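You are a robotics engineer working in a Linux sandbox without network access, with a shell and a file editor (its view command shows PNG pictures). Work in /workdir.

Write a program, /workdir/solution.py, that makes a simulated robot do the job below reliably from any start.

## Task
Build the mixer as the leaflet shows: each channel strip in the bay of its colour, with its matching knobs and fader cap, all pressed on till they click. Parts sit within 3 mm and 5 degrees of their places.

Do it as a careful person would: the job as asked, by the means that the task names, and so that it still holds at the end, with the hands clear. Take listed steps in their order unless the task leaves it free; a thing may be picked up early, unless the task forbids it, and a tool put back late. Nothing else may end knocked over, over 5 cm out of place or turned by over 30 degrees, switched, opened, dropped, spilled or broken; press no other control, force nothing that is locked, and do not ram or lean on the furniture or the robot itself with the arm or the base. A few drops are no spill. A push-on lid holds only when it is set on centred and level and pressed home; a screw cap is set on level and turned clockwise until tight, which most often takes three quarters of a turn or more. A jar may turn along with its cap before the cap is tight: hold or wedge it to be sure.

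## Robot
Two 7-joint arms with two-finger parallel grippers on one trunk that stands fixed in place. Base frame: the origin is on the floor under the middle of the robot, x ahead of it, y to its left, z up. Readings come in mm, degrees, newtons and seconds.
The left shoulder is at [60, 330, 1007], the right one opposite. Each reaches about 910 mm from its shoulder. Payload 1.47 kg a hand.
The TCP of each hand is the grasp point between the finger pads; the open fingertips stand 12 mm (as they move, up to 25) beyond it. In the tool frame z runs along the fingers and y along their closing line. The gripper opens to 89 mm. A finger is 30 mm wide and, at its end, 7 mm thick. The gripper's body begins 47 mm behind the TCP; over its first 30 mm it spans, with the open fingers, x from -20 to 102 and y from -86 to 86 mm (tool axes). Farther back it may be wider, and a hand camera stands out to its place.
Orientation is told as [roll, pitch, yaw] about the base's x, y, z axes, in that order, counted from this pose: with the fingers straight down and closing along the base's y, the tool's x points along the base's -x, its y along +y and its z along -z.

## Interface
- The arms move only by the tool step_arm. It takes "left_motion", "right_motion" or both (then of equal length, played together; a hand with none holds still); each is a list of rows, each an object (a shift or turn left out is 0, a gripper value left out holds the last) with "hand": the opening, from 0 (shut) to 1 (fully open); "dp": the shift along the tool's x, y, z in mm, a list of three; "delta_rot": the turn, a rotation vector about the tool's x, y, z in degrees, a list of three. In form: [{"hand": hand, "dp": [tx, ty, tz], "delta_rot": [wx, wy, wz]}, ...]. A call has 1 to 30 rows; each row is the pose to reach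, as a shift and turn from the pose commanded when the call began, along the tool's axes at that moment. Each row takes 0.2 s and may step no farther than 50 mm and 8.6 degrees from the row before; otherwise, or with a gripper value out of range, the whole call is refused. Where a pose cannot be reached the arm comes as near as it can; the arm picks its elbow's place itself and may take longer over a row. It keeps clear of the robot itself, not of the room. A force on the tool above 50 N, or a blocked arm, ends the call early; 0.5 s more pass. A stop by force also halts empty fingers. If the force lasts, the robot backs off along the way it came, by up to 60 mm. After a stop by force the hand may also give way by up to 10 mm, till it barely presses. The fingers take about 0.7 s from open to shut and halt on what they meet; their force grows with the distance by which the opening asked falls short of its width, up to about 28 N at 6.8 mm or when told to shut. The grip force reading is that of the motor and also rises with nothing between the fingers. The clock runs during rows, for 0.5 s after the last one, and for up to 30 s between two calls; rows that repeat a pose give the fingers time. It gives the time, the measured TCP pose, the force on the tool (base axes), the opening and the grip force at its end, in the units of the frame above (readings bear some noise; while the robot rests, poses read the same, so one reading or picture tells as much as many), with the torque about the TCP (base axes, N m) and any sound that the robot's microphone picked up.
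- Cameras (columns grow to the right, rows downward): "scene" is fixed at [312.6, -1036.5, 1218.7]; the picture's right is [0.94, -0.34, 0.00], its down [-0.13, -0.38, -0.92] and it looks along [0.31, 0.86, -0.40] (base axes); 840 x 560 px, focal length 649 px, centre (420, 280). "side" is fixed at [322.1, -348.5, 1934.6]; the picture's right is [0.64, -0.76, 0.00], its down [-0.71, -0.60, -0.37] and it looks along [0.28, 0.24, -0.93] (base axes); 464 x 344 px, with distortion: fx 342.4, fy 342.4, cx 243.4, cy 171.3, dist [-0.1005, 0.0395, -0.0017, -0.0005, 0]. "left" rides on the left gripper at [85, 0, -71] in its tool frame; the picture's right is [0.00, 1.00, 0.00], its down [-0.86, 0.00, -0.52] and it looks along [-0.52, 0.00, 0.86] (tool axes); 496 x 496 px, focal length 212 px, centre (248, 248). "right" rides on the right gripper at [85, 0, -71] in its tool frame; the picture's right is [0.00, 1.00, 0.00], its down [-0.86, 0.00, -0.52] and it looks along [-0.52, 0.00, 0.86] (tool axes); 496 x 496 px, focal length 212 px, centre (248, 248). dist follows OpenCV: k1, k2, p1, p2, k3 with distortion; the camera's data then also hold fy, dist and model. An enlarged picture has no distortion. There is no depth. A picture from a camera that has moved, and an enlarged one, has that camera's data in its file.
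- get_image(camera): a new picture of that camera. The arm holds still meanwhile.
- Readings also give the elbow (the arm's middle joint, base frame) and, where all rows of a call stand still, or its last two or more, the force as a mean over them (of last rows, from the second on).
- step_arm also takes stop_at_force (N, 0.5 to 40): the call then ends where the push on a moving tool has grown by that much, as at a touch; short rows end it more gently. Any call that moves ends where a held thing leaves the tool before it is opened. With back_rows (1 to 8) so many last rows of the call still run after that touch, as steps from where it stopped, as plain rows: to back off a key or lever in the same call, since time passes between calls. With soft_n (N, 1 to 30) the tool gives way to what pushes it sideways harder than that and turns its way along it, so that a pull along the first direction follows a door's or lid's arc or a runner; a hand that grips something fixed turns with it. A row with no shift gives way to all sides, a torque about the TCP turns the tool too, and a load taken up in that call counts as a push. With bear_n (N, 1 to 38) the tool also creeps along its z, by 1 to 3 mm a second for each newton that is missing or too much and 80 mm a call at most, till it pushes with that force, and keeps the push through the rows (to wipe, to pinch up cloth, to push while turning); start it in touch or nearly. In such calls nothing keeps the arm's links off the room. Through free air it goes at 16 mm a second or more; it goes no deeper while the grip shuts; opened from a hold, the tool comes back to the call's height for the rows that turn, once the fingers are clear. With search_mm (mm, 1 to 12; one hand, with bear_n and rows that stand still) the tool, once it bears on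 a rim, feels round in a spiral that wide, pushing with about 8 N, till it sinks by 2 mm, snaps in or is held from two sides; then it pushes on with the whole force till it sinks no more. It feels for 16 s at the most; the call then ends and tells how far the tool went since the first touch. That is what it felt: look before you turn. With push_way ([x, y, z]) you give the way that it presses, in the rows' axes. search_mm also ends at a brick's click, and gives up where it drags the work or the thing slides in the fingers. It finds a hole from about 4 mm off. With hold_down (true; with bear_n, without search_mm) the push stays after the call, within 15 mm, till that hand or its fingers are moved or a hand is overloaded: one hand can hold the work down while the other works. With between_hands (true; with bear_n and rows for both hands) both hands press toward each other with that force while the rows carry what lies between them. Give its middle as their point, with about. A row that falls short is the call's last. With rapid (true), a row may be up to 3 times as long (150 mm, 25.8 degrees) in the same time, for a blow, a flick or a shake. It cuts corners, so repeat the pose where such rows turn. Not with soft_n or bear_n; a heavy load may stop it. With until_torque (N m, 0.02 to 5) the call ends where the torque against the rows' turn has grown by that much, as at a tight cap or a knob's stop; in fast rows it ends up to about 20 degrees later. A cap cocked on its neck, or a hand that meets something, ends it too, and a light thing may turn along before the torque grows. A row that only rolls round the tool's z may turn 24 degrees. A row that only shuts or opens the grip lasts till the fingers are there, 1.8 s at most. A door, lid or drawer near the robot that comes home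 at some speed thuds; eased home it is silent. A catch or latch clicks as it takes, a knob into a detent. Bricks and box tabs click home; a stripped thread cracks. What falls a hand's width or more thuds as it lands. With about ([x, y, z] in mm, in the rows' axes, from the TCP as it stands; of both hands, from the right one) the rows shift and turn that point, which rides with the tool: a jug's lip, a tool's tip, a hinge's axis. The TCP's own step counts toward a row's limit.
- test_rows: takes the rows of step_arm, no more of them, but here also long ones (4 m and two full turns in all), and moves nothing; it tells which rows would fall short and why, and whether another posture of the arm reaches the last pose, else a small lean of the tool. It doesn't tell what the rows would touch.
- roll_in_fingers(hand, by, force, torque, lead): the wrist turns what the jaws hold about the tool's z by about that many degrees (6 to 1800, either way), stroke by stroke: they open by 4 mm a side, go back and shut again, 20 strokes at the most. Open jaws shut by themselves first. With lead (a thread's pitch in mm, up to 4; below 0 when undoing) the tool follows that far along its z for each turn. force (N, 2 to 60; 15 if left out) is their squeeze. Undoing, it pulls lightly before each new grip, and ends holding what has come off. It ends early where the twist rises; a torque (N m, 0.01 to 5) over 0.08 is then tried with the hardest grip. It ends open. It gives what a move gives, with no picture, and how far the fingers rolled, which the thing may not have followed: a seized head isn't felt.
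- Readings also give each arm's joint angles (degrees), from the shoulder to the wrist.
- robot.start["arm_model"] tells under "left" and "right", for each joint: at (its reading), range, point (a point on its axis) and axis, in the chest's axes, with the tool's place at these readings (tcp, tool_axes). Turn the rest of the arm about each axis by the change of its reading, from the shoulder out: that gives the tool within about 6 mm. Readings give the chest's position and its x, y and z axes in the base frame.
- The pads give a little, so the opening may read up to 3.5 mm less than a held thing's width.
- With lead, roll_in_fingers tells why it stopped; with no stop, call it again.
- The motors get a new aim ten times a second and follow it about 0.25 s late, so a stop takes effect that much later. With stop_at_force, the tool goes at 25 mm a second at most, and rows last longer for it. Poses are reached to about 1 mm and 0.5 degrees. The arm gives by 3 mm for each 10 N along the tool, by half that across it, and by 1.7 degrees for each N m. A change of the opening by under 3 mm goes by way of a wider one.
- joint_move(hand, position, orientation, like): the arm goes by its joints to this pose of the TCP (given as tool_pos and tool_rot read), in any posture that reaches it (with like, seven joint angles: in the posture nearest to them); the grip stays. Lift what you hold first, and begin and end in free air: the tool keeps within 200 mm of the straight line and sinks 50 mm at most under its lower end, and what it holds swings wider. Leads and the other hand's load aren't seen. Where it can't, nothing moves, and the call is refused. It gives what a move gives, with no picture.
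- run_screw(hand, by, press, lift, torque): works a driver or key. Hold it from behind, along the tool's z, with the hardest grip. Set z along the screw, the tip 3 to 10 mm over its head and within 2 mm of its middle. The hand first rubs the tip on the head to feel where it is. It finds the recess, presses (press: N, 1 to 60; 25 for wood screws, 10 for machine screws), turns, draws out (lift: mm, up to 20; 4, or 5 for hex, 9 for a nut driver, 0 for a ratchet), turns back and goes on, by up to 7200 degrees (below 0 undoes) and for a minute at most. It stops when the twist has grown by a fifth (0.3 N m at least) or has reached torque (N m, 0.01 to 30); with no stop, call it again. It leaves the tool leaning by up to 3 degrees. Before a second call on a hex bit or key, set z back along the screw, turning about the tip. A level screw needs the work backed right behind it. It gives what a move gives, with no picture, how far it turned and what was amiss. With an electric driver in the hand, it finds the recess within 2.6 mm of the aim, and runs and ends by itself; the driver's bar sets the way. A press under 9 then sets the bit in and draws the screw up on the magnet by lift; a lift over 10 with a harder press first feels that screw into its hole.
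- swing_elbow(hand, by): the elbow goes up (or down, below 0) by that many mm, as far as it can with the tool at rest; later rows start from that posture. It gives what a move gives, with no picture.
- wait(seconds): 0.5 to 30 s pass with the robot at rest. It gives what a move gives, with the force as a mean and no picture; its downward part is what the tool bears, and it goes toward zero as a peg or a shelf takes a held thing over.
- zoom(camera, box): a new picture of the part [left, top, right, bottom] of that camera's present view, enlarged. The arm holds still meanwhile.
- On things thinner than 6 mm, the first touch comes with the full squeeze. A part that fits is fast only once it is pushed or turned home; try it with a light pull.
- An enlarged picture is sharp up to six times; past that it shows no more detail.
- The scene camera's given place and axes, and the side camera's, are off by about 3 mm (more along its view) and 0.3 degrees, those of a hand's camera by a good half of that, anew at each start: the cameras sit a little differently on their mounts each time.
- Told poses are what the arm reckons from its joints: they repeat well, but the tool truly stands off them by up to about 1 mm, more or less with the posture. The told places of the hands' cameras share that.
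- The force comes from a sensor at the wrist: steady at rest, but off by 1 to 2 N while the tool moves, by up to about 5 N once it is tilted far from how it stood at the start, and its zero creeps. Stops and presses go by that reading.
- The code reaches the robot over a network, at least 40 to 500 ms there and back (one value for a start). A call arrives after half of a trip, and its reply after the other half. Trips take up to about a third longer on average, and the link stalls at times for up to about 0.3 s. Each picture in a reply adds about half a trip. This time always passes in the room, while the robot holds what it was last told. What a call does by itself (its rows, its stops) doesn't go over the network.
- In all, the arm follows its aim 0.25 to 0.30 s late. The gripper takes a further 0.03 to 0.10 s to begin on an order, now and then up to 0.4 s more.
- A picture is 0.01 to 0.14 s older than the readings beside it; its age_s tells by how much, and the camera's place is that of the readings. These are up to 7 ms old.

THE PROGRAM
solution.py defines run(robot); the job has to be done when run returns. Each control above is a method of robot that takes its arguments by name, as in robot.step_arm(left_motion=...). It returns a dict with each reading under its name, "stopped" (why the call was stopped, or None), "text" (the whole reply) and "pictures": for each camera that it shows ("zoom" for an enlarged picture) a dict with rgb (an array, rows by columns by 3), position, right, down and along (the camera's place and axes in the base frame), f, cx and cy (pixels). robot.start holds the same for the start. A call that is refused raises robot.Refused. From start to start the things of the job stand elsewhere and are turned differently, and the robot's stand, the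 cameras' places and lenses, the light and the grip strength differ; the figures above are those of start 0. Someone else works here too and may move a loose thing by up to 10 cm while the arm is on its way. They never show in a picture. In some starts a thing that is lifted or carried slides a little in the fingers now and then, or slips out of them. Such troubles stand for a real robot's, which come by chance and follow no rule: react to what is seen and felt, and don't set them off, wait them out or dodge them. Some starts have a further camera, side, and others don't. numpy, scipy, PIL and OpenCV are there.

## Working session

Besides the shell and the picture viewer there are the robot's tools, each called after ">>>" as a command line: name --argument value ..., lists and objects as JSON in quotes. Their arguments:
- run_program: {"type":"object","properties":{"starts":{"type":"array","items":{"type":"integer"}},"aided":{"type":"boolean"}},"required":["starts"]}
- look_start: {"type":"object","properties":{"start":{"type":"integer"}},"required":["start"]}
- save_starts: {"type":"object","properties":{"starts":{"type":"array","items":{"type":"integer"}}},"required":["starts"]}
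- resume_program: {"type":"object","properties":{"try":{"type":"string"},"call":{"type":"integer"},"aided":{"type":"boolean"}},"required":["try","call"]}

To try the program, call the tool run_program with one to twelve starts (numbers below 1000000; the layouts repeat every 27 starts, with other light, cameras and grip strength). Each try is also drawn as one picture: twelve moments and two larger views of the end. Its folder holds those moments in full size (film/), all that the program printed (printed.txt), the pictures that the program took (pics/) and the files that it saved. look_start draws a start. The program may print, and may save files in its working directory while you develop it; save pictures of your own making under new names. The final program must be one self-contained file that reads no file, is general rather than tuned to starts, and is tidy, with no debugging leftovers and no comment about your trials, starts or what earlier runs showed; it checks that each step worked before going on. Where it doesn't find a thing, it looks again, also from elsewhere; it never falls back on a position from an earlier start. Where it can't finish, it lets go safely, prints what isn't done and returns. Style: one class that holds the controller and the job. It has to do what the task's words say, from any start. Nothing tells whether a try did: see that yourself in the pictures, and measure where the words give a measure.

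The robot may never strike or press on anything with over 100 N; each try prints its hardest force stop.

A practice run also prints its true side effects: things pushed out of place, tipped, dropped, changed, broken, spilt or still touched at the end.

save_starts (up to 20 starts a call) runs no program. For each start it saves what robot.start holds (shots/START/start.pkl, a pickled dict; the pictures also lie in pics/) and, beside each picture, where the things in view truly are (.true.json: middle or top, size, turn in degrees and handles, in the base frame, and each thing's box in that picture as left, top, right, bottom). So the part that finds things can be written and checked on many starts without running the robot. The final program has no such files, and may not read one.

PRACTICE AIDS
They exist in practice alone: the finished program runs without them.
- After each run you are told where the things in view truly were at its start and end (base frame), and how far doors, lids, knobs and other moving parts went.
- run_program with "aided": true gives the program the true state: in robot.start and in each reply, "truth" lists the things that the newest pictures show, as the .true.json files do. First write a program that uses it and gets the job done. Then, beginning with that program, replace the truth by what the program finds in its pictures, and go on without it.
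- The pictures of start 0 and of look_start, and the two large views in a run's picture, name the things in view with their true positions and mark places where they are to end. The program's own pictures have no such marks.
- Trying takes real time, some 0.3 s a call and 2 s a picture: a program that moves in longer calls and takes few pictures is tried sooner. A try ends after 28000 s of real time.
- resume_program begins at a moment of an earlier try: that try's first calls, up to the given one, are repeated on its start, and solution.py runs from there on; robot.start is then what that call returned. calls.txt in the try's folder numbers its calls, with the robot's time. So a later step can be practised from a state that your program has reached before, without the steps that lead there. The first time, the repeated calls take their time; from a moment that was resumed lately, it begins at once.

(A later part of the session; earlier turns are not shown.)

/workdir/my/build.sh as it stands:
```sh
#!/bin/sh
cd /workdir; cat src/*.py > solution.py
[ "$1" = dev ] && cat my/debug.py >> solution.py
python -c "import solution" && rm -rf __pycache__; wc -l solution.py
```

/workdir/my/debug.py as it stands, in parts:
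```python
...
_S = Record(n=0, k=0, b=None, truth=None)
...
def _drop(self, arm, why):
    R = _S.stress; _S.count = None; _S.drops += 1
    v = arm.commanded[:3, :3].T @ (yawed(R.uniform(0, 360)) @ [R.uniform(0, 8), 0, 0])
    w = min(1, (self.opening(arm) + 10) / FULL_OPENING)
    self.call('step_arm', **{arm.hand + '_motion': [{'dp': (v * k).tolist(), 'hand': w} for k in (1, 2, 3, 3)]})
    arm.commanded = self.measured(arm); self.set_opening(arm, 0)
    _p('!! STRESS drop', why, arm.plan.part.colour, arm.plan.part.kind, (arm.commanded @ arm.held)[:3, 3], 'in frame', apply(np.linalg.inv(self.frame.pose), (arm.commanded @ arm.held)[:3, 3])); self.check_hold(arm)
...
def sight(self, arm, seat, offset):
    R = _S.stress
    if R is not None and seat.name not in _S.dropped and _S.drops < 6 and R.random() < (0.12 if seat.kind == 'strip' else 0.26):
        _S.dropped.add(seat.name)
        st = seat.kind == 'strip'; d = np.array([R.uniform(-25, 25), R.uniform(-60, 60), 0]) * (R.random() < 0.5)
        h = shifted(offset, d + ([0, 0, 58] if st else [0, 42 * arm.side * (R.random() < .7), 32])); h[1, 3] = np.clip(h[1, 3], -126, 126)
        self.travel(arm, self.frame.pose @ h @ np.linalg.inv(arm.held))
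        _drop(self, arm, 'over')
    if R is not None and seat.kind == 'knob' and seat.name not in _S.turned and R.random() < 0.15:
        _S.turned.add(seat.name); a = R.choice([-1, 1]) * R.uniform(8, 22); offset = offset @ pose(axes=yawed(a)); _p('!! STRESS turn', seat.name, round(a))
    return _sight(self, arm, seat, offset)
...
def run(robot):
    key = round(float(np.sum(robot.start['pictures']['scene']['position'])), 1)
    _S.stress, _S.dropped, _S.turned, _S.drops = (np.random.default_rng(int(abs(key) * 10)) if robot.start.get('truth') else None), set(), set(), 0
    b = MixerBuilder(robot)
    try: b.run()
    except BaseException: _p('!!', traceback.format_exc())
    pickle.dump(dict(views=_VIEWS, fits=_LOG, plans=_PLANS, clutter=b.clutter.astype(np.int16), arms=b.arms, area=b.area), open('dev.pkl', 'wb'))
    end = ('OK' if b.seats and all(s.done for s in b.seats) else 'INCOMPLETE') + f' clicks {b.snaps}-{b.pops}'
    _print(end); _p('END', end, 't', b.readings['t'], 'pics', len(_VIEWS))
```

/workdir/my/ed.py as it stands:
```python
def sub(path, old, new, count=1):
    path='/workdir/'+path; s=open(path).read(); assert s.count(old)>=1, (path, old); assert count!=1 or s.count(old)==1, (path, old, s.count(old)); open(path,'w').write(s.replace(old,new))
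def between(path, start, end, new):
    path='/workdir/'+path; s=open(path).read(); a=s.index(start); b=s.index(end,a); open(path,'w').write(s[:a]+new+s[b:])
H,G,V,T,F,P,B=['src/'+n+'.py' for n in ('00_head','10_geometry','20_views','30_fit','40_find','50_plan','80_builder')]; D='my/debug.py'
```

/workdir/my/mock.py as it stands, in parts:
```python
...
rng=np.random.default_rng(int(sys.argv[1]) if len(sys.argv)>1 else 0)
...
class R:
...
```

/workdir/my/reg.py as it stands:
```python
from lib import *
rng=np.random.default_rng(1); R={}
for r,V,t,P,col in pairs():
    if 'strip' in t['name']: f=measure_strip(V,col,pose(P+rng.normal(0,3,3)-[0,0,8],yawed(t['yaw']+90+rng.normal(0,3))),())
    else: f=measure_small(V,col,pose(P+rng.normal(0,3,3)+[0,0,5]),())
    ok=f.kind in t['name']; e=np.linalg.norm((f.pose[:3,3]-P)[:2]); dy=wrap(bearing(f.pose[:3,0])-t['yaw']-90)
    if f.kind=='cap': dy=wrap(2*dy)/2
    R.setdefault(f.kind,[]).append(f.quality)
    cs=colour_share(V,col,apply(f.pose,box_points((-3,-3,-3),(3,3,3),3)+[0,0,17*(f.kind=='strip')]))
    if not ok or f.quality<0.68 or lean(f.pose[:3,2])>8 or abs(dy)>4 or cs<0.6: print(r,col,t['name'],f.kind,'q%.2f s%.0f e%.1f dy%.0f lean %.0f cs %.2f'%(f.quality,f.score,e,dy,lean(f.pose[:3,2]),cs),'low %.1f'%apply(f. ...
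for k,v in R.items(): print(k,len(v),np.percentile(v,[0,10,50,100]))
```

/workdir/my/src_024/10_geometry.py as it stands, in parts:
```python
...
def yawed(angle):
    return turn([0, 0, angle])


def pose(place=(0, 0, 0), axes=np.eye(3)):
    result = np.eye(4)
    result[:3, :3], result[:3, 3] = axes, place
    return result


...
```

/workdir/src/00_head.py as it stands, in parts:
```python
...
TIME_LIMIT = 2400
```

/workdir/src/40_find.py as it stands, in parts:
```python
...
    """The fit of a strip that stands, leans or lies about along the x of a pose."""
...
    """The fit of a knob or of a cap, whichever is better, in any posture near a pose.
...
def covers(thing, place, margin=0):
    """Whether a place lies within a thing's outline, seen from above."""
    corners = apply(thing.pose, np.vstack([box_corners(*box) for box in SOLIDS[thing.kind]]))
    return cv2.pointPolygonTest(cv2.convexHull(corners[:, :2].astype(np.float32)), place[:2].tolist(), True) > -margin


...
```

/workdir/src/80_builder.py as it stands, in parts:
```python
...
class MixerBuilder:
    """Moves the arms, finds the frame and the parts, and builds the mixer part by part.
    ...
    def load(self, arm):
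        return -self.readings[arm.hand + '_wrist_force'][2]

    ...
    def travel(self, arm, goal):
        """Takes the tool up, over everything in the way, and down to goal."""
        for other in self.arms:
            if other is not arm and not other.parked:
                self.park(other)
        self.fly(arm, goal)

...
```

```bash
cd /workdir; cat src/40_find.py
```

```text
# ---------------------------------------------------------------- finding things

def find_frame(views, empty):
    """The frame's pose, guessed from patches that look like its labels, or None."""
    labels = [blob for colour in HUES for blob in blobs(views, colour, DECK + 19, (5, 16), (28, 46))]
    guesses = [pose(blob.place, yawed(blob.yaw % 180 - 90)) @ pose([-96.75, -side, -19])
               for blob in labels for side in BAYS]
    if not guesses:
        return None
    found = fit(frame_model(empty), views, guesses, [5, 5, 3, 0.3, 0.3, 6], 7)
    return found if found.quality > 0.45 else None


def colour_share(views, colour, points):
    """How much the points look like a colour in the views, on average."""
    total, seen = np.sum([cv2.remap(np.dstack([likeness(view, colour) * view.free, view.free]).astype(np.float32),
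                                    project(view, points)[None].astype(np.float32), None, cv2.INTER_LINEAR)[0]
                          for view in views], (0, 1))
    return total / max(seen, 1)


def read_labels(views, frame):
    """The colour of each bay."""
    table = [[colour_share(views, colour, apply(frame, [(96.75, side + y, 19) for y in (-12, -6, 0, 6, 12)]))
              for colour in COLOURS] for side in BAYS]
    return [COLOURS[k] for k in linear_sum_assignment(table, maximize=True)[1]]


def patch_centre(views, colour, near):
    """The middle of the small patch of a colour that the views agree on, near a place."""
    across = np.arange(-30, 31, 1.5)
    offsets = np.stack(np.meshgrid(across, across, np.arange(-6, 13, 2)), -1).reshape(-1, 3)
    scores = []
    for view in views:
        scale, image = view.f / np.linalg.norm(near - view.lens[:3, 3]), likeness(view, colour).astype(np.float32)
        image = cv2.GaussianBlur(image, (0, 0), 6 * scale) - cv2.GaussianBlur(image, (0, 0), 12 * scale)
        scores.append(sample_image(image, project(view, near + offsets)[:, None])[:, 0].clip(0))
    return near + offsets[np.argmax(np.prod(scores, 0) * np.exp(-np.sum(offsets ** 2, 1) / 30 ** 2))]


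def best_of(fits):
    return max(fits, key=lambda found: found.score)


def turned_all_round(frame, step):
    return [frame @ pose(axes=yawed(angle)) for angle in range(0, 360, step)]


def scattered(frame, by):
    return [shifted(frame, (x, y, 0)) for x, y in itertools.product((-by, 0, by), repeat=2)]


def fit_part(kind, views, known, guesses, spread, reach, colour=None):
    """The fit of a loose part among known things, the frame first, which hide what is behind and within them."""
    blockers = [(thing.pose, SOLIDS[thing.kind] + (thing.kind != 'frame') * np.array([[-2.2], [2.2]]))
                for thing in known]
    return Record(kind=kind, **vars(fit(MODELS[kind], views, guesses, spread, reach, colour, blockers=blockers)))


def measure_strip(views, known, colour, near):
    """The fit of a strip that stands, leans or lies about along the x of a pose."""
    match = functools.partial(fit_part, 'strip', views, known, colour=colour)
    level = pose(near[:3, 3], yawed(bearing(near[:3, 0])))
    tips = [(0, 0, 0), (0, 8, 0), (0, -8, 0), (20, 0, 0), (-20, 0, 0), (85, 0, 0), (-85, 0, 0)]
    shifts = list(itertools.product((-8, 8), (-8, 0, 8), (-5, 5)))
    fits = [match([level @ pose(shift, yawed(yaw) @ turn(tip)) for shift in shifts], [15, 15, 10, 15, 15, 15], 14)
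            for tip in tips for yaw in (0, 180)]
    return match([scattered(turned, 2) for turned in turned_all_round(best_of(fits).pose, 180)], [4] * 6, 4)


def lying_about(kind, centre, coarse=1):
    """Poses of a knob or cap in all the ways in which it may rest around a centre."""
    return [turned @ pose(axes=turn(tip)) for tip, step in RESTING[kind].items()
            for turned in turned_all_round(pose(centre), step * coarse)]


def lying_at(kind, frame, places):
    """Poses of a knob or cap in all the ways in which it may rest at places: on the mixer, the desk or a tray."""
    poses = np.array(lying_about(kind, (0, 0, 0), 2))
    poses[:, 2, 3] -= apply_each(poses, solid_points(kind, 5))[..., 2].min(1)
    result = []
    for place in places:
        x, y, _ = apply(np.linalg.inv(frame), place)
        levels = [frame[2, 3] + 4 + 15 * (x > 90)] if -85 < x < 120 and abs(y) < 120 else [0, TRAY]
        result += [shifted(resting, (*place[:2], level)) for level in levels for resting in poses]
    return result


def perched_at(kind, frame, places):
    """For each shaft or lever at the places: the poses of a knob or cap that sits on its top, level or cocked."""
    tops = [frame @ pose((x, side, 15)) for *_, x, _ in LEAFLET[2:] for side in BAYS]
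    return [[top @ pose(axes=turn(yawed(way) @ [0, tip, 0])) @ pose((0, 0, TOPS[kind] - depth))
             for way, tip, depth in itertools.product(range(0, 360, 30), (8, 20, 32), (0, 4))]
            for top in tops if np.linalg.norm((places - top[:3, 3])[:, :2], axis=1).min() < 8]


def refine_small(views, known, colour, rough):
    """The best fit of a knob or cap around a rough one, either way up; the last fit goes by edges alone."""
    match, spread = functools.partial(fit_part, rough.kind, views, known), [3, 3, 3, 25, 25, 25]
    better = match([rough.pose, *lying_about(rough.kind, rough.pose[:3, 3])], spread, 4, colour)
    flips = [match(better.pose @ pose(axes=turn([flip, 0, 0])), spread, 3, colour) for flip in (0, 180)]
    return best_of(match(turned_all_round(flip.pose, 10 if flip.kind == 'knob' else 360), [1, 1, 1, 8, 8, 15], 1)
                   for flip in flips)


def scan_small(views, known, colour, kind, places):
    """The best fit of a knob or cap that rests at any of many places."""
    batches = [lying_at(kind, known[0].pose, places[k:k + 5]) for k in range(0, len(places), 5)]
    fits = [fit_part(kind, views, known, guesses, [4, 4, 3, 12, 12, 15], 4, colour)
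            for guesses in batches + perched_at(kind, known[0].pose, places)]
    fits.sort(key=lambda found: -found.score)
    return best_of(refine_small(views, known, colour, rough) for rough in fits[:5])


def measure_small(views, known, colour, near):
    """The fit of a knob or of a cap, whichever is better, in any posture near a pose.

    Its colour, if that sets it off, leads to the part; if the fit is poor, the ground around is scanned."""
    centre = patch_centre(views, colour, near[:3, 3]) if colour else near[:3, 3]
    fits = []
    for kind in RESTING:
        guesses = [lying_about(kind, centre + (0, 0, rise)) for rise in (-4, 1)]
        rough = fit_part(kind, views, known, guesses, [5, 5, 6, 25, 25, 25], 6, colour)
        fits.append(refine_small(views, known, colour, rough))
    if best_of(fits).score < 16:
        across = range(-7, 8, 7) if colour else range(-21, 22, 7)
        places = [centre + (x, y, 0) for x, y in itertools.product(across, repeat=2)]
        fits += [scan_small(views, known, colour, kind, places) for kind in RESTING]
    return best_of(fits)


def pointed(view, knob, widest):
    """A knob's pose, turned by up to widest so that its x lies along its pointer: a line unlike both of its sides."""
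    image = cv2.GaussianBlur(cv2.cvtColor(view.rgb.astype(np.float32) / 255, cv2.COLOR_RGB2Lab), (0, 0), 1.0)
    turns = np.array([knob @ pose(axes=yawed(angle)) for angle in np.arange(-widest, widest, 0.5)])
    across, aside, along = np.meshgrid([-0.85, -0.45, 0.45, 0.85], np.arange(-0.8, 0.81, 0.1),
                                       np.arange(1.8, 6.3, 0.2), indexing='ij')
    lines = np.stack([along, across + aside, np.full_like(along, 8.7)], -1)
    samples = sample_image(image, project(view, apply_each(turns, lines.reshape(-1, 3))))
    a, b, c, d = np.moveaxis(samples.reshape(len(turns), *lines.shape), 1, 0)
    ridge = np.sqrt(np.clip((a - b) * (d - c), 0, None).sum(-1)).mean(-1)
    return turns[ridge.max(1).argmax()]


def measure_held(view, part, expected):
    """The fit of a part in the fingers, where it may have slid a little; a knob may have turned, a strip tipped."""
    match, axes = functools.partial(fit, MODELS[part.kind], [view]), view.tool[:3, :3]
    colour = part.colour if part.kind == 'strip' else None
    guesses = [shifted(expected, axes @ (x, y, 0)) for x in (-4, -2, 0, 2, 4) for y in (-2, 0, 2)]
    steady = match(guesses, [3, 3, 2, 0.7, 0.7, 2], 3, colour)
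    if part.kind == 'knob':
        steady.pose = pointed(view, steady.pose, 45)
    if part.kind != 'strip':
        return steady
    guesses = [pose(expected[:3, 3] + axes @ (x, 0, z), turn(axes[:, 1] * angle) @ expected[:3, :3])
               for x, z, angle in itertools.product((-8, -4, 0, 4, 8), (-4, 0, 4, 8), range(-20, 21, 10))]
    tipped = match(guesses, [4, 3, 4, 2, 8, 2], 4, colour, axes)
    return tipped if tipped.score > steady.score + 3 else steady


def covers(thing, place, margin=0):
    """Whether a place lies within a thing's outline, seen from above."""
    corners = apply(thing.pose, np.vstack([box_corners(*box) for box in SOLIDS[thing.kind]]))
    return cv2.pointPolygonTest(cv2.convexHull(corners[:, :2].astype(np.float32)), place[:2].tolist(), True) > -margin


def rests_in(part, seat):
    """Whether a part sits in a seat, though not yet down in it."""
    own = np.linalg.inv(seat) @ part.pose
    along = {'strip': own[0, 0], 'cap': abs(own[0, 0]), 'knob': 1}[part.kind]
    return np.linalg.norm(own[:2, 3]) < 3.5 and own[2, 3] < TOPS[part.kind] + 2 and min(own[2, 2], along) > 0.97


def without_parts(view, parts):
    """The view with the pixels of known things masked out."""
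    free = view.free.copy()
    for part in parts:
        corners = apply(part.pose, np.vstack([box_corners(low - 2, high + 2) for low, high in SOLIDS[part.kind]]))
        if np.all(apply(np.linalg.inv(view.lens), corners)[:, 2] > 50):
            cv2.fillConvexPoly(free, cv2.convexHull(project(view, corners).astype(np.int32)), 0)
    return Record(**{**vars(view), 'free': free})


def surface_mask(view):
    """Pixels that show the desk's wood or a tray's grey mat."""
    hue, saturation, value = hsv_of(cv2.GaussianBlur(view.rgb, (0, 0), 0.8))
    value /= np.median(value[view.free > 0])
    wood = (hue > 0) & (hue < 38) & (saturation < 0.6) & (saturation * value < 0.9) & (value > 0.35)
    grey = (saturation < 0.25) & (value > 0.5) & (value < 1.8)
    either = cv2.morphologyEx((wood | grey).astype(np.uint8), cv2.MORPH_CLOSE, disc(1))
    return cv2.morphologyEx(either | 1 - view.free, cv2.MORPH_OPEN, disc(5)) > 0


def warmth(view):
    """How much warmer in colour each pixel is than the picture's usual one."""
    red, _, blue = cv2.split(cv2.GaussianBlur(view.rgb.astype(np.float32), (0, 0), 0.8) + 10)
    level = np.log(red / blue)
    return np.clip(level - np.median(level[view.free > 0]), -0.4, 0.4)


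def depth_within(size, angle, offsets):
    """How far inside a turned rectangle lie places that are given from its middle."""
    return np.min(np.divide(size, 2) - np.abs(offsets @ yawed(angle)[:2, :2]), -1)


def map_trays(views):
    """The map cells of the trays: rectangles of their sizes with a warm rim around a cool mat."""
    total, seen = votes(views, map(warmth, views), TRAY)
    trays, places = np.zeros(MAP_SHAPE, bool), place_of(*np.indices(MAP_SHAPE))
    for size in TRAY_SIZES:
        warm, matches = total / np.maximum(seen, 1) * ~trays, []
        for angle in np.arange(-30, 30.1, 1.5):
            depth = depth_within(size, angle, places[:191, :191] - places[95, 95])
            rim, mat = (depth > 0) & (depth < 6), (depth > 8) & (depth < 20)
            contrast = cv2.filter2D(warm, -1, rim / rim.sum() - mat / mat.sum(), borderType=cv2.BORDER_CONSTANT)
            matches.append((contrast.max(), angle, np.unravel_index(contrast.argmax(), MAP_SHAPE)))
        contrast, angle, cell = max(matches)
        if contrast > 0.15:
            trays |= depth_within(size, angle, places - places[cell]) > 0
    return trays


def stamped(heights, parts):
    """A height map with parts set into it."""
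    heights = heights.copy()
    for part in parts:
        points = apply(part.pose, solid_points(part.kind, 1.4))
        np.maximum.at(heights, cell_of(points), points[:, 2].astype(np.float32))
    return heights


def keep_out(frame):
    """Heights of the leaflet that leans behind the frame, and of walls around the work area."""
    x, y = np.moveaxis(place_of(*np.indices(MAP_SHAPE)), -1, 0)
    behind, aside = x - frame[0, 3], y - frame[1, 3]
    leaflet = np.clip(2.7 * (behind - 150), 0, 300) * (np.abs(aside) < 290)
    return np.where((behind > 260) | (np.abs(y) > 840), 300, leaflet).astype(np.float32)


def map_clutter(views, parts, front):
    """Heights of the trays and of what stands on the desk: space is free where views look through it."""
    views = [without_parts(view, parts) for view in views]
    surfaces = [surface_mask(view) for view in views]
    heights, standing = np.zeros(MAP_SHAPE, np.float32), np.ones(MAP_SHAPE, bool)
    standing[:cell_of([front, 0])[0]] = False
    for height in range(12, 72, 6):
        through, seen = votes(views, surfaces, height)
        standing &= (through < np.minimum(1.5, 0.4 * seen)) & (seen > 1.5)
        heights[standing] = height + 4
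    heights = cv2.morphologyEx(heights, cv2.MORPH_OPEN, disc(2))
    shaded = cv2.dilate(stamped(np.zeros_like(heights), parts), disc(24 / CELL)) > 0
    count, labels = cv2.connectedComponents((heights > 0).astype(np.uint8))
    for label in range(1, count):
        if shaded[labels == label].mean() > 0.8:
            heights[labels == label] = 0
    heights = cv2.morphologyEx(heights, cv2.MORPH_CLOSE, disc(10))
    return cv2.dilate(np.maximum(heights, np.float32(TRAY) * map_trays(views)), disc(1))
```

```bash
cd /workdir/my; python - <<'E'
from ed import *
sub(D,"_S.drops < 6 and R.random() < (0.12 if seat.kind == 'strip' else 0.26):","_S.drops < 4 and R.random() < {'strip': 0.05, 'knob': 0.25, 'cap': 0.25}[seat.kind]:")
sub(D,"""        self.travel(arm, self.frame.pose @ h @ np.linalg.inv(arm.held))
        _drop(self, arm, 'over')
""","""        goal = self.frame.pose @ h @ np.linalg.inv(arm.held); why = 'over'
        if R.random() < 0.35 and not covers(self.frame, arm.commanded[:3, 3]):
            u = R.uniform(0, 0.7); goal = pose(np.append(arm.commanded[:2, 3] * (1 - u) + goal[:2, 3] * u, goal[2, 3] + 10), arm.commanded[:3, :3]); why = 'desk'
        self.travel(arm, goal)
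        _drop(self, arm, why)
""")
sub(D,"R.random() < 0.15:","R.random() < 0.08:")
sub(D,"    b = MixerBuilder(robot)\n","    global TIME_LIMIT\n    if _S.stress is not None: TIME_LIMIT = 1950\n    b = MixerBuilder(robot)\n")
s=open('reg.py').read()
s=s.replace("f=measure_strip(V,col,pose(P+rng.normal(0,3,3)-[0,0,8],yawed(t['yaw']+90+rng.normal(0,3))),())","f=measure_strip(V,K,col,pose(P+rng.normal(0,3,3)-[0,0,8],yawed(t['yaw']+90+rng.normal(0,3))))")
s=s.replace("f=measure_small(V,col,pose(P+rng.normal(0,3,3)+[0,0,5]),())","f=measure_small(V,K,col,pose(P+rng.normal(0,3,3)+[0,0,5]))")
s=s.replace("    if 'strip' in t['name']: f=","    K=[Record(kind='frame',pose=pickle.load(open(glob.glob('/workdir/runs/*'+r)[0]+'/frame.pkl','rb')))]\n    if 'strip' in t['name']: f=")
open('reg.py','w').write(s)
E
cd ..; sh my/build.sh; python my/lint.py; sh my/build.sh dev; cd my; nproc; (timeout 500 python reg.py > reg.out2 2>&1 &); for s in 1 2; do timeout 250 python mock.py $s s; tail -3 /tmp/mock/log.txt; grep -c . /tmp/mock/log.txt; grep '!!' /tmp/mock/log.txt | cut -c1-150 | head -20; done; cat reg.out2
```

```text
1727 solution.py
unused globals {'run'}
undefined attrs set()
unused {'run', '__init__'}
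1842 solution.py
2
OK clicks 22-2
[574]    move press push_home white fader cap err [ 0.  0. 15.] F [0.0, 0.0, 0.0]
[579] !! The mixer is built.
[579] END OK clicks 22-2 t 1042.199999999989 pics 71
201
[215] !! STRESS drop desk blue knob [ 751.4 -244.7   97.9] in frame [  18.1 -145.7   55.9]
[215] !! blue rear knob: the part is not in the fingers as it should be
[327] !! STRESS drop over yellow knob [ 769.  -151.2   88. ] in frame [ 35.9 -52.2  46. ]
[327] !! yellow front knob: the part is not in the fingers as it should be
[579] !! The mixer is built.
OK clicks 22-2
[586]    move press put_on err [0. 0. 8.] F [0.0, 0.0, 0.0]
[592] !! The mixer is built.
[592] END OK clicks 22-2 t 1065.5999999999883 pics 74
199
[217] !! STRESS drop desk blue knob [ 751.4 -244.7   97.9] in frame [  18.1 -145.7   55.9]
[217] !! blue rear knob: the part is not in the fingers as it should be
[333] !! STRESS drop over yellow knob [ 769.  -151.2   88. ] in frame [ 35.9 -52.2  46. ]
[333] !! yellow front knob: the part is not in the fingers as it should be
[592] !! The mixer is built.
```

```bash
cd /workdir/my; cat reg.out2; sed -e 's/^run(r)$/_c=MixerBuilder.cramped\ndef cr(self,plan):\n    v=_c(self,plan); _p("cramped",v); return v or (plan.part.kind!="strip" and rng.random()<0.15)\nMixerBuilder.cramped=cr\nrun(r)/' mock.py > mock2.py; timeout 400 python mock2.py 3; grep -E '!!|RAKE|cramped True' /tmp/mock/log.txt | cut -c1-170 | head -20; cat reg.out2
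```

```text
OK clicks 22-2
[198] RAKE blue knob [ -18.2 -171.2  -33.9] right h20 t50 open 8 way [14.8  2.6  0. ] z 24 cost 3.7
[296] RAKE yellow knob [-186.2 -452.9  -35.6] right h-40 t50 open 0 way [ 11.7 -32.3   0. ] z 23 cost 8.0
[546] !! The mixer is built.
```

```bash
cd /workdir/my; sleep 45; pgrep -af reg.py; cat reg.out2; echo; tail -5 reg.out; cp -r ../src src_025
```

```text
0_start19 yellow channel strip strip q0.73 s32 e8.2 dy0 lean 84 cs 1.00 low -0.6
0_start19 yellow fader cap cap q0.84 s23 e1.9 dy12 lean 91 cs 1.00 low -0.3
0_start19 red mixer knob knob q0.89 s26 e1.3 dy88 lean 89 cs 0.95 low -1.3
_start113 yellow channel strip strip q0.78 s42 e5.1 dy0 lean 24 cs 1.00 low -0.9
_start113 blue mixer knob knob q0.80 s20 e2.5 dy-90 lean 91 cs 1.00 low -1.4
1_start22 red fader cap cap q0.87 s25 e1.2 dy-6 lean 27 cs 0.94 low -0.5
1_start28 red fader cap cap q0.83 s23 e1.1 dy-1 lean 25 cs 0.86 low -0.2
1_start35 red fader cap cap q0.88 s25 e1.2 dy-2 lean 23 cs 0.81 low 0.3
1_start35 blue mixer knob knob q0.85 s21 e2.0 dy-90 lean 90 cs 1.00 low -1.1
1_start35 red mixer knob knob q0.88 s22 e1.4 dy-90 lean 90 cs 1.00 low -1.2
1_start50 yellow fader cap cap q0.88 s26 e2.5 dy1 lean 26 cs 0.99 low -0.2
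1_start50 green mixer knob knob q0.83 s19 e2.9 dy90 lean 90 cs 1.00 low -1.7
11_start7 yellow mixer knob knob q0.82 s22 e2.0 dy89 lean 90 cs 1.00 low -1.5
11_start7 green fader cap cap q0.81 s21 e1.2 dy-1 lean 90 cs 0.99 low -0.0
1_start80 yellow channel strip strip q0.74 s42 e1.9 dy-1 lean 8 cs 1.00 low -0.3
1_start80 yellow mixer knob knob q0.84 s21 e2.2 dy-89 lean 89 cs 1.00 low -0.8
1_start80 green mixer knob knob q0.80 s21 e3.0 dy88 lean 89 cs 1.00 low -1.0
1_start80 yellow fader cap cap q0.82 s22 e2.7 dy1 lean 27 cs 1.00 low 0.4
1_start85 blue fader cap cap q0.82 s22 e1.7 dy5 lean 25 cs 0.95 low -0.8
1_start94 blue mixer knob knob q0.86 s23 e2.1 dy-90 lean 90 cs 1.00 low -1.3
strip 26 [0.71 0.72 0.74 0.81]
cap 26 [0.81 0.83 0.88 0.93]
knob 65 [0.77 0.84 0.92 0.95]

1_start85 blue fader cap cap q0.82 s22 e1.7 dy5 lean 25 cs 0.95 low -0.8
1_start94 blue mixer knob knob q0.86 s23 e2.1 dy-90 lean 90 cs 1.00 low -1.3
strip 26 [0.71 0.72 0.74 0.81]
cap 26 [0.81 0.83 0.88 0.93]
knob 65 [0.77 0.84 0.92 0.95]
```

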